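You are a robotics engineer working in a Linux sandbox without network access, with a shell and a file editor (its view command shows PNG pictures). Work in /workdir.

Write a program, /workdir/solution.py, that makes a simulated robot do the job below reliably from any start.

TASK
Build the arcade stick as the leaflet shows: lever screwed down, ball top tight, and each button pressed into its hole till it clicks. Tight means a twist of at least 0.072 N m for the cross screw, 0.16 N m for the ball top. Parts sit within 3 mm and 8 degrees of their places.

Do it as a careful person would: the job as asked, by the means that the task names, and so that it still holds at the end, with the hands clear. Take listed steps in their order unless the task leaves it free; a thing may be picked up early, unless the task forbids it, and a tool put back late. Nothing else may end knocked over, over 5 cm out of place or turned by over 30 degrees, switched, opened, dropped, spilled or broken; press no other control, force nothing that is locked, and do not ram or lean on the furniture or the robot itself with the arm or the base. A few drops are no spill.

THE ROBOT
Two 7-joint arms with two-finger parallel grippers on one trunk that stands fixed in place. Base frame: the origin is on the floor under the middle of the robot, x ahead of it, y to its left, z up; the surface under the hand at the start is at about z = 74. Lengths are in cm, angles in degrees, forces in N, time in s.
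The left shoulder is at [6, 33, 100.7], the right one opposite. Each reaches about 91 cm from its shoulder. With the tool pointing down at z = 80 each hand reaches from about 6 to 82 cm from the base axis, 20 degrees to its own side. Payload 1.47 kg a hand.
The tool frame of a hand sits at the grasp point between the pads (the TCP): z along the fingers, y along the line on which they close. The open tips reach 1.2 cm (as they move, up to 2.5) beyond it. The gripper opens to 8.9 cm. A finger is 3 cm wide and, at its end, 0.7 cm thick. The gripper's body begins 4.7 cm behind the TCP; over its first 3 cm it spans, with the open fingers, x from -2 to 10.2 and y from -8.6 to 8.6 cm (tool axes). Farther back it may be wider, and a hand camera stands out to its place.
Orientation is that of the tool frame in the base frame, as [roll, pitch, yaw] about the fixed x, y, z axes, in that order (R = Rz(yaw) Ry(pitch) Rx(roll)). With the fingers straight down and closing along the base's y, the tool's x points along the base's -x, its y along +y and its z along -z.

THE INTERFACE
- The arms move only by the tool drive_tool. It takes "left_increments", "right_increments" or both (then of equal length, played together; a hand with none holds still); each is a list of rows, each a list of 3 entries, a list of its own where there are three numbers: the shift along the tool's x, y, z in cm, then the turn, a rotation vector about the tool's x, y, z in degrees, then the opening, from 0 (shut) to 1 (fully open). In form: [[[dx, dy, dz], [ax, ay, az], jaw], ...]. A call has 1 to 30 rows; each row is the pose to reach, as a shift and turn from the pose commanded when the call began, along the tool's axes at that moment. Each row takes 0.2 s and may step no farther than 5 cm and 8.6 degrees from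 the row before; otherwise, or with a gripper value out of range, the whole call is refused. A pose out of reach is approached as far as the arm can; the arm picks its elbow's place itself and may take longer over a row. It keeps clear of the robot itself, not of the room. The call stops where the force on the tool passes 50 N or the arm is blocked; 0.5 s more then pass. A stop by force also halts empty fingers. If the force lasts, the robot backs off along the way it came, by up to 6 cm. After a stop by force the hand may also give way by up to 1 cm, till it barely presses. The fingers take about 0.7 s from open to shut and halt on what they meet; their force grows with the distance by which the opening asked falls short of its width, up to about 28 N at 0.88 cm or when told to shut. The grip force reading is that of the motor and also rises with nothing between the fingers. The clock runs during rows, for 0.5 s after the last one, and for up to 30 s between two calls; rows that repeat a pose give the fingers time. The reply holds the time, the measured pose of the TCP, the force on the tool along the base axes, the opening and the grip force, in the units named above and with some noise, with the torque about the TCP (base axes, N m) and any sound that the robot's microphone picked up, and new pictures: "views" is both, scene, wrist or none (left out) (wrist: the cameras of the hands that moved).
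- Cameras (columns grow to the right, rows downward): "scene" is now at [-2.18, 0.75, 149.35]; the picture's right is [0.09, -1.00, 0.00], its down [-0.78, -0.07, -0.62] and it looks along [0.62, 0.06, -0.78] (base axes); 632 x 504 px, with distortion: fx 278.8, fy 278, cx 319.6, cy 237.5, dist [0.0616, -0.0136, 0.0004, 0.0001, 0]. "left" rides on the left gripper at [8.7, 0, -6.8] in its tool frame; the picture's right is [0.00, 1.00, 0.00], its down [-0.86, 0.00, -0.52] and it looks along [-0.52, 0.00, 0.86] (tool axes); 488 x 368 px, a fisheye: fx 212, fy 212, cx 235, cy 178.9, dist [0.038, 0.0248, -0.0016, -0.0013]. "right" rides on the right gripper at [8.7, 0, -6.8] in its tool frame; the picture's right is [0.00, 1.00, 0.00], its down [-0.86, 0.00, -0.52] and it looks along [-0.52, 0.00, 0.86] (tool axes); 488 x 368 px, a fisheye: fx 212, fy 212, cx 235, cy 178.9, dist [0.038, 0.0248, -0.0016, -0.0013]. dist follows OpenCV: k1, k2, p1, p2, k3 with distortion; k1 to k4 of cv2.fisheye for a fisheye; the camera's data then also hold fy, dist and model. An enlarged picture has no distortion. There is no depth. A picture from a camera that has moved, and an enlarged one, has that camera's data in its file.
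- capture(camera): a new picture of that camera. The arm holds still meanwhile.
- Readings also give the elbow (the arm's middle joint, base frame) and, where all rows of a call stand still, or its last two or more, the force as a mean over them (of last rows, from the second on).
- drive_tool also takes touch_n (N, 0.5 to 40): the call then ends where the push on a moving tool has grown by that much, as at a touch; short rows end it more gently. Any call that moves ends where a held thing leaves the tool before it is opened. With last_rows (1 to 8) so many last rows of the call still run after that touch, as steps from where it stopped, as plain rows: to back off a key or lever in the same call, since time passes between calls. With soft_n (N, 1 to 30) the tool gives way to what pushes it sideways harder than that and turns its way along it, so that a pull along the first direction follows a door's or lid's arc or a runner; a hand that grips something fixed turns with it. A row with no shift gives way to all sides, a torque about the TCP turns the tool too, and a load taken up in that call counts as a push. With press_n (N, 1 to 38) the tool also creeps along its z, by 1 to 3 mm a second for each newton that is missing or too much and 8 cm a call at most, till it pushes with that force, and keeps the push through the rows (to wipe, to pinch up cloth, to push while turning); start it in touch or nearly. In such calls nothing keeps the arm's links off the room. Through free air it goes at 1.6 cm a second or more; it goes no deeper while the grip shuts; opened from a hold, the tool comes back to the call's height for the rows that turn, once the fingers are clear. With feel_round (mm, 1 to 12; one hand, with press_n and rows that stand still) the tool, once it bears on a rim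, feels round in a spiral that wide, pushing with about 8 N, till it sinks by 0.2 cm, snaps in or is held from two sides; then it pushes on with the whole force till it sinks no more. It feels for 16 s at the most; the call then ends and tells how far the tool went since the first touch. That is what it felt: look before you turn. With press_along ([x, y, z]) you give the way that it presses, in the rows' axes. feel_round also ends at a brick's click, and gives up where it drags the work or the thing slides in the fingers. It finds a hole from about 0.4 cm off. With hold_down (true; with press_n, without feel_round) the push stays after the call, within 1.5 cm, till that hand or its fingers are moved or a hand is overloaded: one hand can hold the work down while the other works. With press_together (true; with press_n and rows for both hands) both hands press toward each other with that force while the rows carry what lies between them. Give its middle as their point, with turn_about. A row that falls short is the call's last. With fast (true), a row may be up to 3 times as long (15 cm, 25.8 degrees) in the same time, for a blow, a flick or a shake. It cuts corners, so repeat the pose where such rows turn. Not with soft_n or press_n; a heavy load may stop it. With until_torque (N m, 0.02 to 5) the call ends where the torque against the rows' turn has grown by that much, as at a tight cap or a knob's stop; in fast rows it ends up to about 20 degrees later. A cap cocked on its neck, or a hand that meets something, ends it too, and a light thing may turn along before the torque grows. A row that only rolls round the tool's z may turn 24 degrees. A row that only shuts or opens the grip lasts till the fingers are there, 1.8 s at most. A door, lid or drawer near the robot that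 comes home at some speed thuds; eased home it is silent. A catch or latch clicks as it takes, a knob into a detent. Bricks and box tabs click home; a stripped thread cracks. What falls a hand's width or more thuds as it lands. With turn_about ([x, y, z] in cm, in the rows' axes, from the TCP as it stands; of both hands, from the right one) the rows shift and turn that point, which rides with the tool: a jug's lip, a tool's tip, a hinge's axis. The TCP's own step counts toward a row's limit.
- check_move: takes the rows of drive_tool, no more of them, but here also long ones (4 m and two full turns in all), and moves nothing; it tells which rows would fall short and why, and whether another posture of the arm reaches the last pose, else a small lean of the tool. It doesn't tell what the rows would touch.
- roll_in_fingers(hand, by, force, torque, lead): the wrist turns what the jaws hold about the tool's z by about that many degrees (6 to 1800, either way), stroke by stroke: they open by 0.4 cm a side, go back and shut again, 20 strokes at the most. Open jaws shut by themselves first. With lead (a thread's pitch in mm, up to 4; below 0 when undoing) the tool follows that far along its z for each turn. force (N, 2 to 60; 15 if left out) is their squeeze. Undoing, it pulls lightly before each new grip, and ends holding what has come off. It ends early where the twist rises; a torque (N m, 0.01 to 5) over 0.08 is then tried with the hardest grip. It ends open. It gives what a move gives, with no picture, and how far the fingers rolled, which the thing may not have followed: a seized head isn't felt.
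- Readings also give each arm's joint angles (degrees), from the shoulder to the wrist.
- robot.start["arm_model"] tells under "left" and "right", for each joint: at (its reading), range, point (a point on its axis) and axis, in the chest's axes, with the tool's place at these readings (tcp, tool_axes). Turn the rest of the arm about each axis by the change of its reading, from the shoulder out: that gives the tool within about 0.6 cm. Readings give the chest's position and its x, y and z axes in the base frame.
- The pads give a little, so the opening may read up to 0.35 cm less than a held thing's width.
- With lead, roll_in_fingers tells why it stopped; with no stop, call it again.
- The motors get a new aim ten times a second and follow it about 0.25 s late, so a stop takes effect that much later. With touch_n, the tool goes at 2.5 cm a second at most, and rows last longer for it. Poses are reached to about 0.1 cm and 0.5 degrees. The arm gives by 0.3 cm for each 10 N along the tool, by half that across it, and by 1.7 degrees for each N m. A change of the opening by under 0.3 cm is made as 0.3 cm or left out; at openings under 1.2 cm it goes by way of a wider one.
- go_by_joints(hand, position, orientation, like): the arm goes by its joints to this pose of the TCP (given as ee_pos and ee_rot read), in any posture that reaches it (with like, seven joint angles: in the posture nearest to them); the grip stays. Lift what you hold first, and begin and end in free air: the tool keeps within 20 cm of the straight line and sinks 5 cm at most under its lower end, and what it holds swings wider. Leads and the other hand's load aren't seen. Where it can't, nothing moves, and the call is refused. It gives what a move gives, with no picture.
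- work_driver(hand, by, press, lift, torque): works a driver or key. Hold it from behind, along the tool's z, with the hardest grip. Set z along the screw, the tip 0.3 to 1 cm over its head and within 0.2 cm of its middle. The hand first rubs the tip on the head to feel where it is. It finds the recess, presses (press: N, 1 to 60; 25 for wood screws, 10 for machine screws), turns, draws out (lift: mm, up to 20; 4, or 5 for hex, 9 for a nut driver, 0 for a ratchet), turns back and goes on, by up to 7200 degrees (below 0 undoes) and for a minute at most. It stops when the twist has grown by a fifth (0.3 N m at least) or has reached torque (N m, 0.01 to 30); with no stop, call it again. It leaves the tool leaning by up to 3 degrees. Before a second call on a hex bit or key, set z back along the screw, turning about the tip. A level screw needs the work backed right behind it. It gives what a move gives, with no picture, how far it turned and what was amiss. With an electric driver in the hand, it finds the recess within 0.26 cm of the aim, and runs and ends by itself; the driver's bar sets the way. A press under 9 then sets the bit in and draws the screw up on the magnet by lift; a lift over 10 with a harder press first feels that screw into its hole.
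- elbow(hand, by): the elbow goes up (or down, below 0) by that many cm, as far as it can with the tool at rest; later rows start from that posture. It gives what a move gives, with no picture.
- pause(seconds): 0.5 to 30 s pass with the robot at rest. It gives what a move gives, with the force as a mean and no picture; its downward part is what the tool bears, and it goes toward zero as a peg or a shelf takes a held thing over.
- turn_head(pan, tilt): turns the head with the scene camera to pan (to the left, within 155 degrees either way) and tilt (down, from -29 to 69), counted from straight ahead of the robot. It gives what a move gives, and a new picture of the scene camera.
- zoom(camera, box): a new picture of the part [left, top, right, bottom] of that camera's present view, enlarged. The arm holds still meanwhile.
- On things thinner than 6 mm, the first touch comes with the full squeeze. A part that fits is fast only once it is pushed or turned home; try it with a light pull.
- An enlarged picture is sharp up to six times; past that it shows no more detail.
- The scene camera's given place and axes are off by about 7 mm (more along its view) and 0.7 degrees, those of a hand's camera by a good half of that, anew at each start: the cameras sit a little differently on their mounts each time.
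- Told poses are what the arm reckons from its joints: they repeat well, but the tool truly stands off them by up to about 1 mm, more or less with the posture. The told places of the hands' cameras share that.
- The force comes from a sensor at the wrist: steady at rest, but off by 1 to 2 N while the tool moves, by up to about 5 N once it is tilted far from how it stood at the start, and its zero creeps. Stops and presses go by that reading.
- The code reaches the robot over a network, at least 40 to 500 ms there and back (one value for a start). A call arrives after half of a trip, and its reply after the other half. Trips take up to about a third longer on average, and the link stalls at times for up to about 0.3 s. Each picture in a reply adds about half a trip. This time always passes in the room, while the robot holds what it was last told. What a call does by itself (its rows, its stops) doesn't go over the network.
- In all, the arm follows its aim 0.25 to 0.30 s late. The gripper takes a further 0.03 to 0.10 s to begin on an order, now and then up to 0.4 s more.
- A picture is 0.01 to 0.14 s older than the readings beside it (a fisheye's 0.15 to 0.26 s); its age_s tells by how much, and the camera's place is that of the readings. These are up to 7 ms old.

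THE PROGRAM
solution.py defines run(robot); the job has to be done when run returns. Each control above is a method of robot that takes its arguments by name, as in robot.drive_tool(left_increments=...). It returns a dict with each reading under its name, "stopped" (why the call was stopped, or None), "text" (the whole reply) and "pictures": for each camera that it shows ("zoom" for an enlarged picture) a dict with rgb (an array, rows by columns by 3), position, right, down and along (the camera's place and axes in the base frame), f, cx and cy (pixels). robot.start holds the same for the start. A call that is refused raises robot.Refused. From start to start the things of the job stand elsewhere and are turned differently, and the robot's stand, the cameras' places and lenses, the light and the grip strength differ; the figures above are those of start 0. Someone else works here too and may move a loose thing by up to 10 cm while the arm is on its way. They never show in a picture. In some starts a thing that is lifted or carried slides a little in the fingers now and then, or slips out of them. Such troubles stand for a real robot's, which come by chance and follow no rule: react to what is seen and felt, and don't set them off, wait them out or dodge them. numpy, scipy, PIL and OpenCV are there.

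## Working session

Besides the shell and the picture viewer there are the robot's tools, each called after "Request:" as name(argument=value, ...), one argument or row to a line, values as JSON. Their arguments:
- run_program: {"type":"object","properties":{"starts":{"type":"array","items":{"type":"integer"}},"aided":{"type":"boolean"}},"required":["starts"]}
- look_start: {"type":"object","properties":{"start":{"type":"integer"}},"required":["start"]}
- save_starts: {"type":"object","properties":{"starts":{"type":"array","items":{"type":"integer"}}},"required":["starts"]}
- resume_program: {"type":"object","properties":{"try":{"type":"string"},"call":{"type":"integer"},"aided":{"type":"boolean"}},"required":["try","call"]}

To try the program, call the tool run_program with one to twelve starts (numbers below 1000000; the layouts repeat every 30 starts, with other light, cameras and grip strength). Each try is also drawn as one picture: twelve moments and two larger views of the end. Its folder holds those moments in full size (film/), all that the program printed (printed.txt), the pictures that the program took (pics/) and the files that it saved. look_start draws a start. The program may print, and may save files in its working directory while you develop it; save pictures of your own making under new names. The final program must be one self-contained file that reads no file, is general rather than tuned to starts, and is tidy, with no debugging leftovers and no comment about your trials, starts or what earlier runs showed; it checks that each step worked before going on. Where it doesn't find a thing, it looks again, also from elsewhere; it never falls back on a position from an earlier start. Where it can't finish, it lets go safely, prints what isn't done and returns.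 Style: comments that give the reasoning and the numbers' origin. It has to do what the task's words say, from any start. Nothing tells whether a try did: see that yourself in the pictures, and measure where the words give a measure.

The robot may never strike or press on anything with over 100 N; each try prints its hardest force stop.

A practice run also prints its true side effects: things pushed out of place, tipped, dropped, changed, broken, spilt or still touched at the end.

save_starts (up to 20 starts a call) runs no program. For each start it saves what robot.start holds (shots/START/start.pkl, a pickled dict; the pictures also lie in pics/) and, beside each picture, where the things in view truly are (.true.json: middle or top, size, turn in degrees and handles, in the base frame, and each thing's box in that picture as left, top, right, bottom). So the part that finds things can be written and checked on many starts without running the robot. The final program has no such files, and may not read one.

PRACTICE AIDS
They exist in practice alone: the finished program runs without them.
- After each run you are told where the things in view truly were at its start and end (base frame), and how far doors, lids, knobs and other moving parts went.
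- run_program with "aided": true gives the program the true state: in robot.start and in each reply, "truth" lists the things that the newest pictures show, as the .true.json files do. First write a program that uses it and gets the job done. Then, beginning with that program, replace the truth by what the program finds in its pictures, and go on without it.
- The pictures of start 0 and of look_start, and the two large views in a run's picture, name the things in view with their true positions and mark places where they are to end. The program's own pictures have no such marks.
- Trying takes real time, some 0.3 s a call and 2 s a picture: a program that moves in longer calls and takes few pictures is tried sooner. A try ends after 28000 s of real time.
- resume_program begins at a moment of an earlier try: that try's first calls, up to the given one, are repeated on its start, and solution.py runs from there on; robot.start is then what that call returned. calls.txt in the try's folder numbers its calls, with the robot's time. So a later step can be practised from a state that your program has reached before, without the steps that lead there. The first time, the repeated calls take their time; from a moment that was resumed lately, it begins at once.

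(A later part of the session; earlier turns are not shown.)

```bash
cd /workdir/dev && wc -l p?_*.py && cat p1_core.py
```

```text
   486 p1_core.py
   325 p2_view.py
   150 p3_parts.py
   279 p4_find.py
   410 p5_bench.py
   394 p6_handling.py
   382 p7_steps.py
  2426 total
"""Builds the arcade stick: lever, two screws, dust washer, ball top, eight buttons.

Lengths are in cm and angles in degrees, in the robot's base frame, unless said otherwise.
"""
import contextlib
import itertools
import math

import cv2
import numpy as np
from scipy import ndimage
from scipy.spatial.transform import Rotation

TABLE = 74.0                    # height of the table top, from the robot's description
UP = np.array([0.0, 0.0, 1.0])
LEVEL = np.eye(3)[:2]           # the two level directions
FULL_OPEN = 8.88                # the opening that the gripper reads when told 1


class Failed(Exception):
    """A step did not work out; the text says which and how."""


class NoWay(Failed):
    """A hand has no clear path to where it should go."""


# ---------------------------------------------------------------- geometry

def turn(vector):
    """Rotation matrix (or matrices) of a rotation vector in degrees."""
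    return Rotation.from_rotvec(np.array(vector, float), degrees=True).as_matrix()


def turn_of(matrix):
    """Rotation vector, in degrees, of a rotation matrix (or matrices)."""
    return Rotation.from_matrix(matrix).as_rotvec(degrees=True)


def heading(angle):
    """Level unit vector at this angle from the base's x."""
    return np.array([math.cos(math.radians(angle)), math.sin(math.radians(angle)), 0.0])


def bearing(vector):
    return math.degrees(math.atan2(vector[1], vector[0]))


def unit(vector):
    return vector / (np.linalg.norm(vector, axis=-1, keepdims=True) + 1e-12)


def level_gap(a, b):
    return math.hypot(a[0] - b[0], a[1] - b[1])


def at_height(point, z):
    return np.array([point[0], point[1], z], float)


def tilt_of(axes):
    return math.degrees(math.acos(np.clip(axes[2, 2], -1, 1)))


def wrap(angle, period=360.0):
    return (angle + period / 2) % period - period / 2


def tool_axes(facing, lean=0.0):
    """Axes of a tool that points down with its camera toward `facing`.

    `lean` swings the fingertips toward `facing`, about the line on which the fingers close, so the
    pads stay upright and can still take an upright round thing.
    """
    return turn(facing * UP) @ np.diag([1.0, -1.0, -1.0]) @ turn([0, lean, 0])


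def tip_reach(width):
    """How far the fingertips lie beyond the TCP; measured by touching the table at these openings."""
    return float(np.interp(width, [0, 0.8, 2.2, 3.6, 5.3, 7.0, 8.9], [2.47, 2.52, 2.54, 2.49, 2.25, 1.87, 1.25]))


# ---------------------------------------------------------------- the room, as far as the arms must avoid it

class Block:
    """An upright prism from the table to `top`: a rectangle with rounded corners (or a circle)."""

    def __init__(self, centre, top, length=0.0, width=0.0, yaw=0.0, radius=0.0):
        self.centre, self.top, self.radius = at_height(centre, 0.0), top, radius
        self.half = np.array([length, width]) / 2
        self.axes = turn(yaw * UP)[:2, :2]
        self.lean = np.zeros(2)     # how far its top is shifted from its foot

    def level_distance(self, points):
        beyond = np.abs((points[..., :2] - self.centre[:2]) @ self.axes) - self.half
        outside = np.hypot(np.maximum(beyond[..., 0], 0), np.maximum(beyond[..., 1], 0))
        return outside + np.minimum(beyond.max(-1), 0) - self.radius

    def distance(self, points):
        aside, above = self.level_distance(points), points[..., 2] - self.top
        return np.hypot(np.maximum(aside, 0), np.maximum(above, 0)) + np.minimum(np.maximum(aside, above), 0)


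class Room(dict):
    """The blocks that stand for each known thing, by the thing's name."""

    def blocks(self, skip=()):
        return [block for name, blocks in self.items() if name not in skip for block in blocks]

    def distance(self, points, skip=()):
        """Distance of each point from the nearest thing that isn't in `skip`."""
        flat = points.reshape(-1, 3)
        least = np.full(len(flat), 99.0)
        for block in self.blocks(skip):
            near = flat[:, 2] < block.top + 10      # 10 cm exceeds any sphere's radius with its margin
            least[near] = np.minimum(least[near], block.distance(flat[near]))
        return least.reshape(points.shape[:-1])


# ---------------------------------------------------------------- the arm

# Spheres round the links, matched to the arm's outline in head camera pictures: the joint that
# carries the sphere (from 0), its place from the shoulder with all joints at zero (y outward), its
# radius. The radii include 1 cm for what that match may have missed.
ARM_SPHERES = np.array([
    (2, 0, 0, 12, 7), (2, 0, 0, 20, 7), (2, 3, -1, 27, 7), (3, 5.25, -1, 29.3, 7), (3, 5.25, 7, 29.3, 7),
    (3, 0, 8, 34, 6.5), (3, -2.5, 4, 39, 6.5), (3, -2.5, 0, 45, 6), (4, -2.5, 0, 51, 6), (4, -2.5, 5, 57, 6),
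    (4, -2.5, 5, 63.5, 6.8), (5, -2.5, -1, 63.5, 6), (5, -10.1, 0, 63.5, 6), (5, -10.1, 0, 70, 5.2)])


def hand_spheres(width):
    """Spheres (x, y, z, radius in the tool frame) round a hand whose fingers stand `width` apart."""
    tip = tip_reach(width)
    spheres = [(0, -3, -6.9, 2.4), (0, 0, -6.9, 2.4), (0, 3, -6.9, 2.4),       # body
               (0, -2, -11, 3.5), (0, 2, -11, 3.5), (0, 0, -15, 4.2),
               (9.2, 0, -7.2, 2.4), (6.3, 0, -10.5, 1.2)]                       # camera and its stalk
    for side in (-1, 1):
        pad = width / 2
        spheres += [(-3.8, side * 1.5, z, 2.1) for z in (-9.4, -12)]            # counterweight
        spheres += [(x, side * (pad + 0.35), tip - back, 0.37)
                    for x in (-1.15, -0.4, 0.4, 1.15) for back in (0.37, 1.2)]
        spheres += [(x, side * (pad + 0.5), tip - back, 0.7) for x in (-0.8, 0.8) for back in (2.2, 3.6)]
        spheres += [(0, side * (pad + 0.7), tip - 1.5, 0.6), (0, side * (pad + 0.8), tip - 5.4, 1.5),
                    (0, side * (pad + 2.9), tip - 7.2, 1.5)]                    # rib and knuckles
    return np.array(spheres)


class Arm:
    """Kinematics of one arm, from the model that the robot gives. Works on many postures at once."""

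    def __init__(self, model, chest):
        self.low, self.high = np.array(model['range']).T
        axes, shift, points, directions = np.eye(3), np.zeros(3), [], []
        for point, axis, reading in zip(model['point'], model['axis'], model['at']):
            point, axis = np.array(point), unit(np.array(axis))
            points.append(axes @ point + shift + chest)
            directions.append(axes @ axis)
            back = turn(-reading * axis)
            shift, axes = shift + axes @ (point - back @ point), axes @ back
        self.points, self.directions = np.array(points), np.array(directions)
        self.tcp = axes @ model['tcp'] + shift + chest
        self.tool = Rotation.from_matrix(axes @ np.array(model['tool_axes']).T).as_matrix()
        self.shoulder = self.points[0]
        self.side = np.sign(self.shoulder[1])       # the arms mirror each other
        self.cross = np.array([np.cross(np.eye(3), axis) for axis in self.directions])

    def links(self, joints):
        angles = np.radians(np.atleast_2d(joints))[:, :, None, None]
        steps = np.eye(3) + np.sin(angles) * self.cross + (1 - np.cos(angles)) * (self.cross @ self.cross)
        axes, shifts = np.empty_like(steps), np.empty(steps.shape[:3])
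        rotation, shift = np.broadcast_to(np.eye(3), steps[:, 0].shape), 0.0
        for j, point in enumerate(self.points):
            shift = shift + (rotation @ (point - steps[:, j] @ point)[..., None])[..., 0]
            rotation = rotation @ steps[:, j]
            axes[:, j], shifts[:, j] = rotation, shift
        return axes, shifts

    def solve(self, joints, position, axes, rounds):
        """Least joint motion to these tool poses, which is how the robot itself follows rows.

        Returns the postures and how far each falls short (a radian counts as 20 cm).
        """
        joints = np.array(np.atleast_2d(joints), float)
        for done in range(rounds + 1):
            rotations, shifts = self.links(joints)
            tcp = rotations[:, 6] @ self.tcp + shifts[:, 6]
            now = rotations[:, 6] @ self.tool
            error = np.hstack([position - tcp, 20 * np.radians(turn_of(axes @ now.transpose(0, 2, 1)))])
            if done == rounds:
                return joints, np.linalg.norm(error, axis=1)
            spin = np.einsum('njab,jb->nja', rotations, self.directions)
            pivot = np.einsum('njab,jb->nja', rotations, self.points) + shifts
            jacobian = np.concatenate([np.cross(spin, tcp[:, None] - pivot), 20 * spin], 2)
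            damping = 0.5 + np.minimum((error ** 2).sum(1), 20)[:, None, None]      # or it overshoots near a straight joint
            pull = np.linalg.solve(jacobian.transpose(0, 2, 1) @ jacobian + damping * np.eye(6), error[..., None])
            step = np.degrees(jacobian @ pull)[..., 0]
            step *= np.minimum(1, 15 / (np.abs(step).max(1, keepdims=True) + 1e-9))
            joints = np.clip(joints + step, self.low, self.high)

    def polar(self, position, axes, last_joint=0.0):
        """A pose as (azimuth, radius, height, tilt about two level axes, yaw), seen from the shoulder.

        The yaw is the camera's side, from straight outward; it is unwound so as to match the last
        joint, which is at its ends when the camera faces the shoulder.
        """
        azimuth = bearing(position - self.shoulder)
        local = turn(-azimuth * UP) @ axes
        swing = np.cross(-UP, local[:, 2])
        tilt = unit(swing) * math.degrees(math.atan2(np.linalg.norm(swing), -local[2, 2]))
        yaw, expected = bearing((turn(-tilt) @ local)[:, 0]), self.side * last_joint
        return np.array([azimuth, level_gap(position, self.shoulder), position[2], tilt[0], tilt[1],
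                         expected + wrap(yaw - expected)])

    def poses(self, polar):
        """Positions and axes of an array of polar poses."""
        flat = polar.reshape(-1, 6)
        round_shoulder = turn(flat[:, :1] * UP)
        position = self.shoulder * [1, 1, 0] + round_shoulder[:, :, 0] * flat[:, 1:2] + flat[:, 2:3] * UP
        axes = round_shoulder @ turn(np.c_[flat[:, 3:5], np.zeros(len(flat))]) @ turn(flat[:, 5:] * UP)
        shape = polar.shape[:-1]
        return position.reshape(*shape, 3), (axes @ tool_axes(0)).reshape(*shape, 3, 3)

    def upright_postures(self, position, axes):
        """Postures with the elbow up that reach these poses, and how far each falls short."""
        polar = np.array([self.polar(p, a) for p, a in zip(position, axes)])
        seed = np.tile([0.0, 15, 0, 95, 0, 70, 0], (len(polar), 1))
        seed[:, 0], seed[:, 6] = -self.side * polar[:, 0], self.side * polar[:, 5]
        return self.solve(seed, position, axes, 25)

    def strained(self, joints):
        """True where a joint is within 4 degrees of its end, or the arm nearly straight (J4 near 23) or folded."""
        return ((joints < self.low + 4) | (joints > self.high - 4)).any(-1) | (joints[..., 3] < 38) | (joints[..., 3] > 168)

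    def spheres(self, joints, on_tool):
        """Centres and radii of the arm's spheres, followed by those of `on_tool`."""
        rotations, shifts = self.links(joints)
        link = np.r_[ARM_SPHERES[:, 0].astype(int), np.full(len(on_tool), 6)]
        at_zero = np.vstack([self.shoulder + ARM_SPHERES[:, 1:4] * [1, self.side, 1],
                             self.tcp + on_tool[:, :3] @ self.tool.T])
        centres = np.einsum('nsab,sb->nsa', rotations[:, link], at_zero) + shifts[:, link]
        return centres, np.r_[ARM_SPHERES[:, 4], on_tool[:, 3]]


# ---------------------------------------------------------------- moving a hand

NOTHING = np.zeros((0, 4))
TRAVEL_MARGIN = 1.5     # room kept round the hand on its way; things are mapped to about 0.7 cm


class Hand:
    """One arm with its gripper: plans clear paths and drives them."""

    def __init__(self, robot, name, room, partings):
        self.robot, self.name, self.room, self.partings = robot, name, room, partings
        self.arm = Arm(robot.start['arm_model'][name], np.array(robot.start['chest position']))
        self.opening = FULL_OPEN    # the opening last asked for
        self.held = None            # the Held part, if any
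        self.partner = None         # the other hand; only one works at a time
        self.heard = ''             # the sounds since this was last emptied
        self.read(robot.start)

    def read(self, reply):
        def value(key):
            return np.array(reply[f'{self.name}_{key}'], float)
        self.reply, self.position, self.joints = reply, value('ee_pos'), value('joint angles')
        self.axes = Rotation.from_euler('xyz', value('ee_rot'), degrees=True).as_matrix()
        self.width, self.force = float(value('width')), value('force')
        self.heard += str(reply.get('heard') or '')
        return reply

    def to_base(self, point):
        return self.position + self.axes @ point

    def to_tool(self, point):
        return (point - self.position) @ self.axes

    def part_with(self):
        """Notes that the held part is gone, and returns its name."""
        held, self.held = self.held, None
        self.partings.insert(0, (held.name, held.pose(self)[0]))
        return held.name

    # ---- driving

    def rows(self, positions, spins):
        """Rows through these positions. They count from the measured pose, so errors don't add up."""
        jaw = float(np.clip(self.opening / FULL_OPEN, 0, 1))
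        return {self.name + '_increments': [[self.to_tool(p).tolist(), s.tolist(), jaw] for p, s in zip(positions, spins)]}

    def drive(self, positions, axes, **options):
        """Drives through the poses, 30 rows to a call. Returns why it stopped, or None."""
        for first in range(0, len(positions), 30):
            rows = self.rows(positions[first:first + 30], turn_of(self.axes.T @ axes[first:first + 30]))
            try:
                reply = self.read(self.robot.drive_tool(**rows, **options))
            except self.robot.Refused as refusal:
                raise Failed(f'the {self.name} hand is not where it should be: {refusal}') from None
            stopped = reply['stopped'] or 'out of reach' in reply['text'] and 'a pose was out of reach'
            if stopped and self.held and 'left the tool' in stopped:
                raise Failed(f'the {self.part_with()} has slipped out of the fingers')
            if stopped:
                return stopped
        return None

    def reaches(self, positions, axes):
        """The robot's own word on a path, for it also knows where it would meet itself. It takes 30 long rows."""
        spins = turn_of(self.axes.T @ axes)
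        for before, spin in zip(spins[:-1], spins[1:]):
            if np.linalg.norm(spin - before) > 180:     # past half a turn it has to be told to go on the same way
                spin -= 360 * unit(spin)
        picked = np.linspace(len(positions) - 1, 0, min(30, len(positions))).round().astype(int)[::-1]
        try:
            return 'fall short' not in self.robot.check_move(**self.rows(positions[picked], spins[picked]))['text']
        except self.robot.Refused:
            return False

    def line(self, position, axes=None, step=2.0, about=np.zeros(3)):
        """Poses on the straight way from here; the tool point `about` goes straight while the tool turns."""
        axes = self.axes if axes is None else axes
        start, end, spin = self.to_base(about), position + axes @ about, turn_of(self.axes.T @ axes)
        count = max(1, math.ceil(np.linalg.norm(end - start) / step), math.ceil(np.linalg.norm(spin) / 7))
        share = np.arange(1, count + 1)[:, None] / count
        turned = self.axes @ turn(share * spin)
        return start + share * (end - start) - turned @ about, turned

    def move(self, position, axes=None, step=2.0, about=np.zeros(3), **options):
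        return self.drive(*self.line(position, axes, step, about), **options)

    def lower(self, position, axes, slowly, touch_n):
        """Goes down to a pose, or till it touches. A stop comes 0.25 s late, so the last stretch is slow."""
        # The wrist may have come to lie either way round, so the links are checked as they really stand.
        if np.min(self.clearances(self.arm.solve(self.joints, position, axes, 8)[0], NOTHING)) < -0.3:
            raise Failed(f'the {self.name} arm would come down on something')
        heights = np.arange(self.position[2] - position[2] - 0.5, slowly, -0.5)
        heights = np.r_[heights, np.arange(slowly, 0.01, -0.12), 0]
        return self.drive(position + np.outer(heights, UP), [axes] * len(heights), touch_n=touch_n)

    def shift(self, by, **options):
        return self.move(self.position + by, **options)

    def hold(self, rows=3, **options):
        return self.drive([self.position] * rows, [self.axes] * rows, **options)

    def set_opening(self, width):
        self.opening = width
        self.hold(4)
        return self.width

    # ---- planning

    def clearances(self, joints, on_tool, skip=()):
        """For each posture, how near the arm and the spheres on its tool come to the things, and to the table."""
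        centres, radii = self.arm.spheres(joints, on_tool)
        body = np.linalg.norm((centres - self.partner.arm.shoulder)[..., :2], axis=2) - 10      # the other arm's upper part
        return (np.minimum(self.room.distance(centres, skip), body) - radii).min(1), (centres[..., 2] - TABLE - radii).min(1)

    def rate(self, positions, axes, width, load=NOTHING, skip=()):
        """Clearance from the things at each pose with the elbow up; minus infinity where the pose can't be had."""
        joints, short = self.arm.upright_postures(positions, axes)
        things, table = self.clearances(joints, np.vstack([hand_spheres(width), load]), skip)
        return np.where((short < 0.05) & ~self.arm.strained(joints) & (table > 0.3), things, -np.inf)

    def rehearse(self, positions, axes):
        """Postures along several paths (path, pose, ...) from here, and which paths can be followed."""
        joints, along = np.tile(self.joints, (len(positions), 1)), []
        able = np.ones(len(positions), bool)
        for k in range(positions.shape[1]):
            joints, short = self.arm.solve(joints, positions[:, k], axes[:, k], 3)
            # Where the wrist is nearly straight it has far to turn, and the robot takes its time over that.
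            able &= short < np.where(np.abs(joints[:, 5]) < 15, 1.5, 0.3)
            able &= ((joints > self.arm.low + 1) & (joints < self.arm.high - 1)).all(1)
            along.append(joints)
        return np.stack(along, 1), able & (short < 0.3) & ~self.arm.strained(joints)

    def routes(self, goal):
        """Ways to a polar pose: straight, or up, round the shoulder and down, at several heights."""
        here = self.arm.polar(self.position, self.axes, self.joints[6])
        yield np.linspace(here, goal, 6)
        leaning = [math.hypot(*end[3:5]) > 18 for end in (here, goal)]
        for height, furthest, righted in itertools.product((84, 88, 93, 98, 104, 110), (80, 60, 48, 36), {False, *leaning}):
            if height < max(here[2], goal[2]) - 5 or 80 > furthest > max(here[1], goal[1]):
                continue
            corners = np.array([here, here, here, goal, goal, goal])
            corners[2:4, 2] = np.maximum(corners[2:4, 2], height)
            corners[2:4, 1] = np.minimum(corners[2:4, 1], furthest)
            # A hand that leans runs out of reach as it rises, or its wrist comes straight and flips over.
            corners[2:4, 3:5] *= not righted
            for end, inner, leans in zip((1, 4), (2, 3), leaning):
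                # Leave and arrive straight up and down, for as long as the arm can.
                rise = 3 if leans and righted else 99 if corners[end, 1] < 62 else 5
                corners[end, 2] = min(corners[inner, 2], corners[end, 2] + rise)
            yield corners

    @staticmethod
    def detours(routes):
        """The routes over again, with the two corners next to one end pushed aside by chance, to get round the driver."""
        chance = np.random.default_rng(0)
        for k in chance.integers(len(routes), size=160):
            corners, first = routes[k].copy(), chance.choice([1, 3])
            corners[first:first + 2] += chance.normal(size=6) * [10, 5, 3, 10, 10, 25] + chance.normal(size=(2, 6)) * 2
            yield corners

    @staticmethod
    def sample(corners):
        """Polar poses along the corners, no farther apart than one row may step."""
        poses = []
        for a, b in zip(corners[:-1], corners[1:]):
            change = np.abs(b - a)
            shift = math.hypot(math.radians(change[0]) * max(a[1], b[1]), change[1], change[2])
            spin = abs(b[0] - a[0] + b[5] - a[5]) + math.hypot(change[3], change[4])
            spin += change[0] * math.radians(max(math.hypot(a[3], a[4]), math.hypot(b[3], b[4])))
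            count = math.ceil(max(shift / 3.5, spin / 7.5) - 1e-6)
            poses += [a + (b - a) * k / count for k in range(1, count + 1)]
        return np.array(poses or [corners[-1]])

    def plan(self, position, axes, sink=0.0):
        """A clear path to a pose, as positions and axes, that leaves the arm room to `sink` there; None if there is none."""
        posture = self.arm.upright_postures(position[None], axes[None])[0][0]
        routes = list(self.routes(self.arm.polar(position, axes, posture[6])))
        return self.shortest(routes, posture, sink) or self.shortest(self.detours(routes), posture, sink)

    def shortest(self, routes, posture, sink):
        """The shortest of these routes that is clear, if possible one that flips no joint over from `posture`."""
        paths = sorted(map(self.sample, routes), key=len)
        longest = len(paths[-1])
        positions, turned = self.arm.poses(np.array([np.pad(p, ((0, longest - len(p)), (0, 0)), 'edge') for p in paths]))
        joints, able = self.rehearse(positions, turned)
        sunk = self.arm.solve(joints[:, -1], positions[:, -1] - sink * UP, turned[:, -1], 5)[0]
        able &= np.minimum(*self.clearances(sunk, NOTHING)) > 0.2
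        on_tool = np.vstack([hand_spheres(self.width), self.held.spheres()]) if self.held else hand_spheres(self.opening)
        flipped = (np.abs(joints[:, -1] - posture) > 90).any(1)
        for k in np.r_[np.flatnonzero(able & ~flipped), np.flatnonzero(able & flipped)]:
            count = len(paths[k])
            steps = np.vstack([self.joints, joints[k, :count]])
            halves = np.linspace(0, count, 2 * count + 1)
            postures = np.array([np.interp(halves, range(count + 1), angles) for angles in steps.T]).T
            clear = np.minimum(*self.clearances(postures, on_tool))
            # The full margin can't be had right at the ends, which lie close to the work.
            asked = np.minimum.reduce([np.full(len(halves), TRAVEL_MARGIN), clear[0] - 0.3 + 0.2 * halves,
                                       max(clear[-1], 0.2) - 0.1 + 0.2 * (count - halves)])
            if (clear >= asked).all() and self.reaches(positions[k, :count], turned[k, :count]):
                return positions[k, :count], turned[k, :count]
        return None

    def travel(self, position, axes, sink=0.0):
        """Goes to a pose by a clear path, if need be by way of the rest pose. False if there is no way."""
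        if not self.partner.rest():
            raise Failed(f'the {self.partner.name} hand cannot get out of the way')
        path = self.plan(position, axes, sink)
        if path is None and self.rest():
            path = self.plan(position, axes, sink)
        if path is None:
            return False
        stopped = self.drive(*path)
        if stopped:
            raise Failed(f'the {self.name} hand did not get through: {stopped}')
        return True

    def go(self, position, axes, sink=0.0):
        if not self.travel(position, axes, sink):
            raise NoWay(f'the {self.name} hand finds no clear way')

    def rest(self):
        """Goes high up beside the table's middle, out of the other arm's and the head camera's way.

        Rows let the elbow wander, so there it is set upright again.
        """
        position = self.arm.shoulder + 26 * heading(32 * self.arm.side)
        position[2] = 108
        axes = tool_axes(32 * self.arm.side)
        path = self.plan(position, axes) if np.linalg.norm(position - self.position) > 2 else ([], [])
        if path is None:
            # With its wrist flipped the arm may not get there by rows, so it rises clear and goes on by its joints.
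            here = self.arm.polar(self.position, self.axes)
            for corner in (here + [0, 0, 5, 0, 0, 0], [here[0], min(here[1], 55), 108, 0, 0, here[5]]):
                self.move(*self.arm.poses(np.array(corner)), touch_n=5)
        elif self.drive(*path):
            return False
        like = self.arm.upright_postures(position[None], axes[None])[0][0]
        for _ in range(3):      # the robot's own search for a way does not always succeed at once
            if np.abs(like - self.joints).max() > 12 and self.position[2] > 103:
                with contextlib.suppress(self.robot.Refused):
                    self.read(self.robot.go_by_joints(
                        hand=self.name, position=position.tolist(), like=like.tolist(),
                        orientation=Rotation.from_matrix(axes).as_euler('xyz', degrees=True).tolist()))
        return np.linalg.norm(position - self.position) < 2
```

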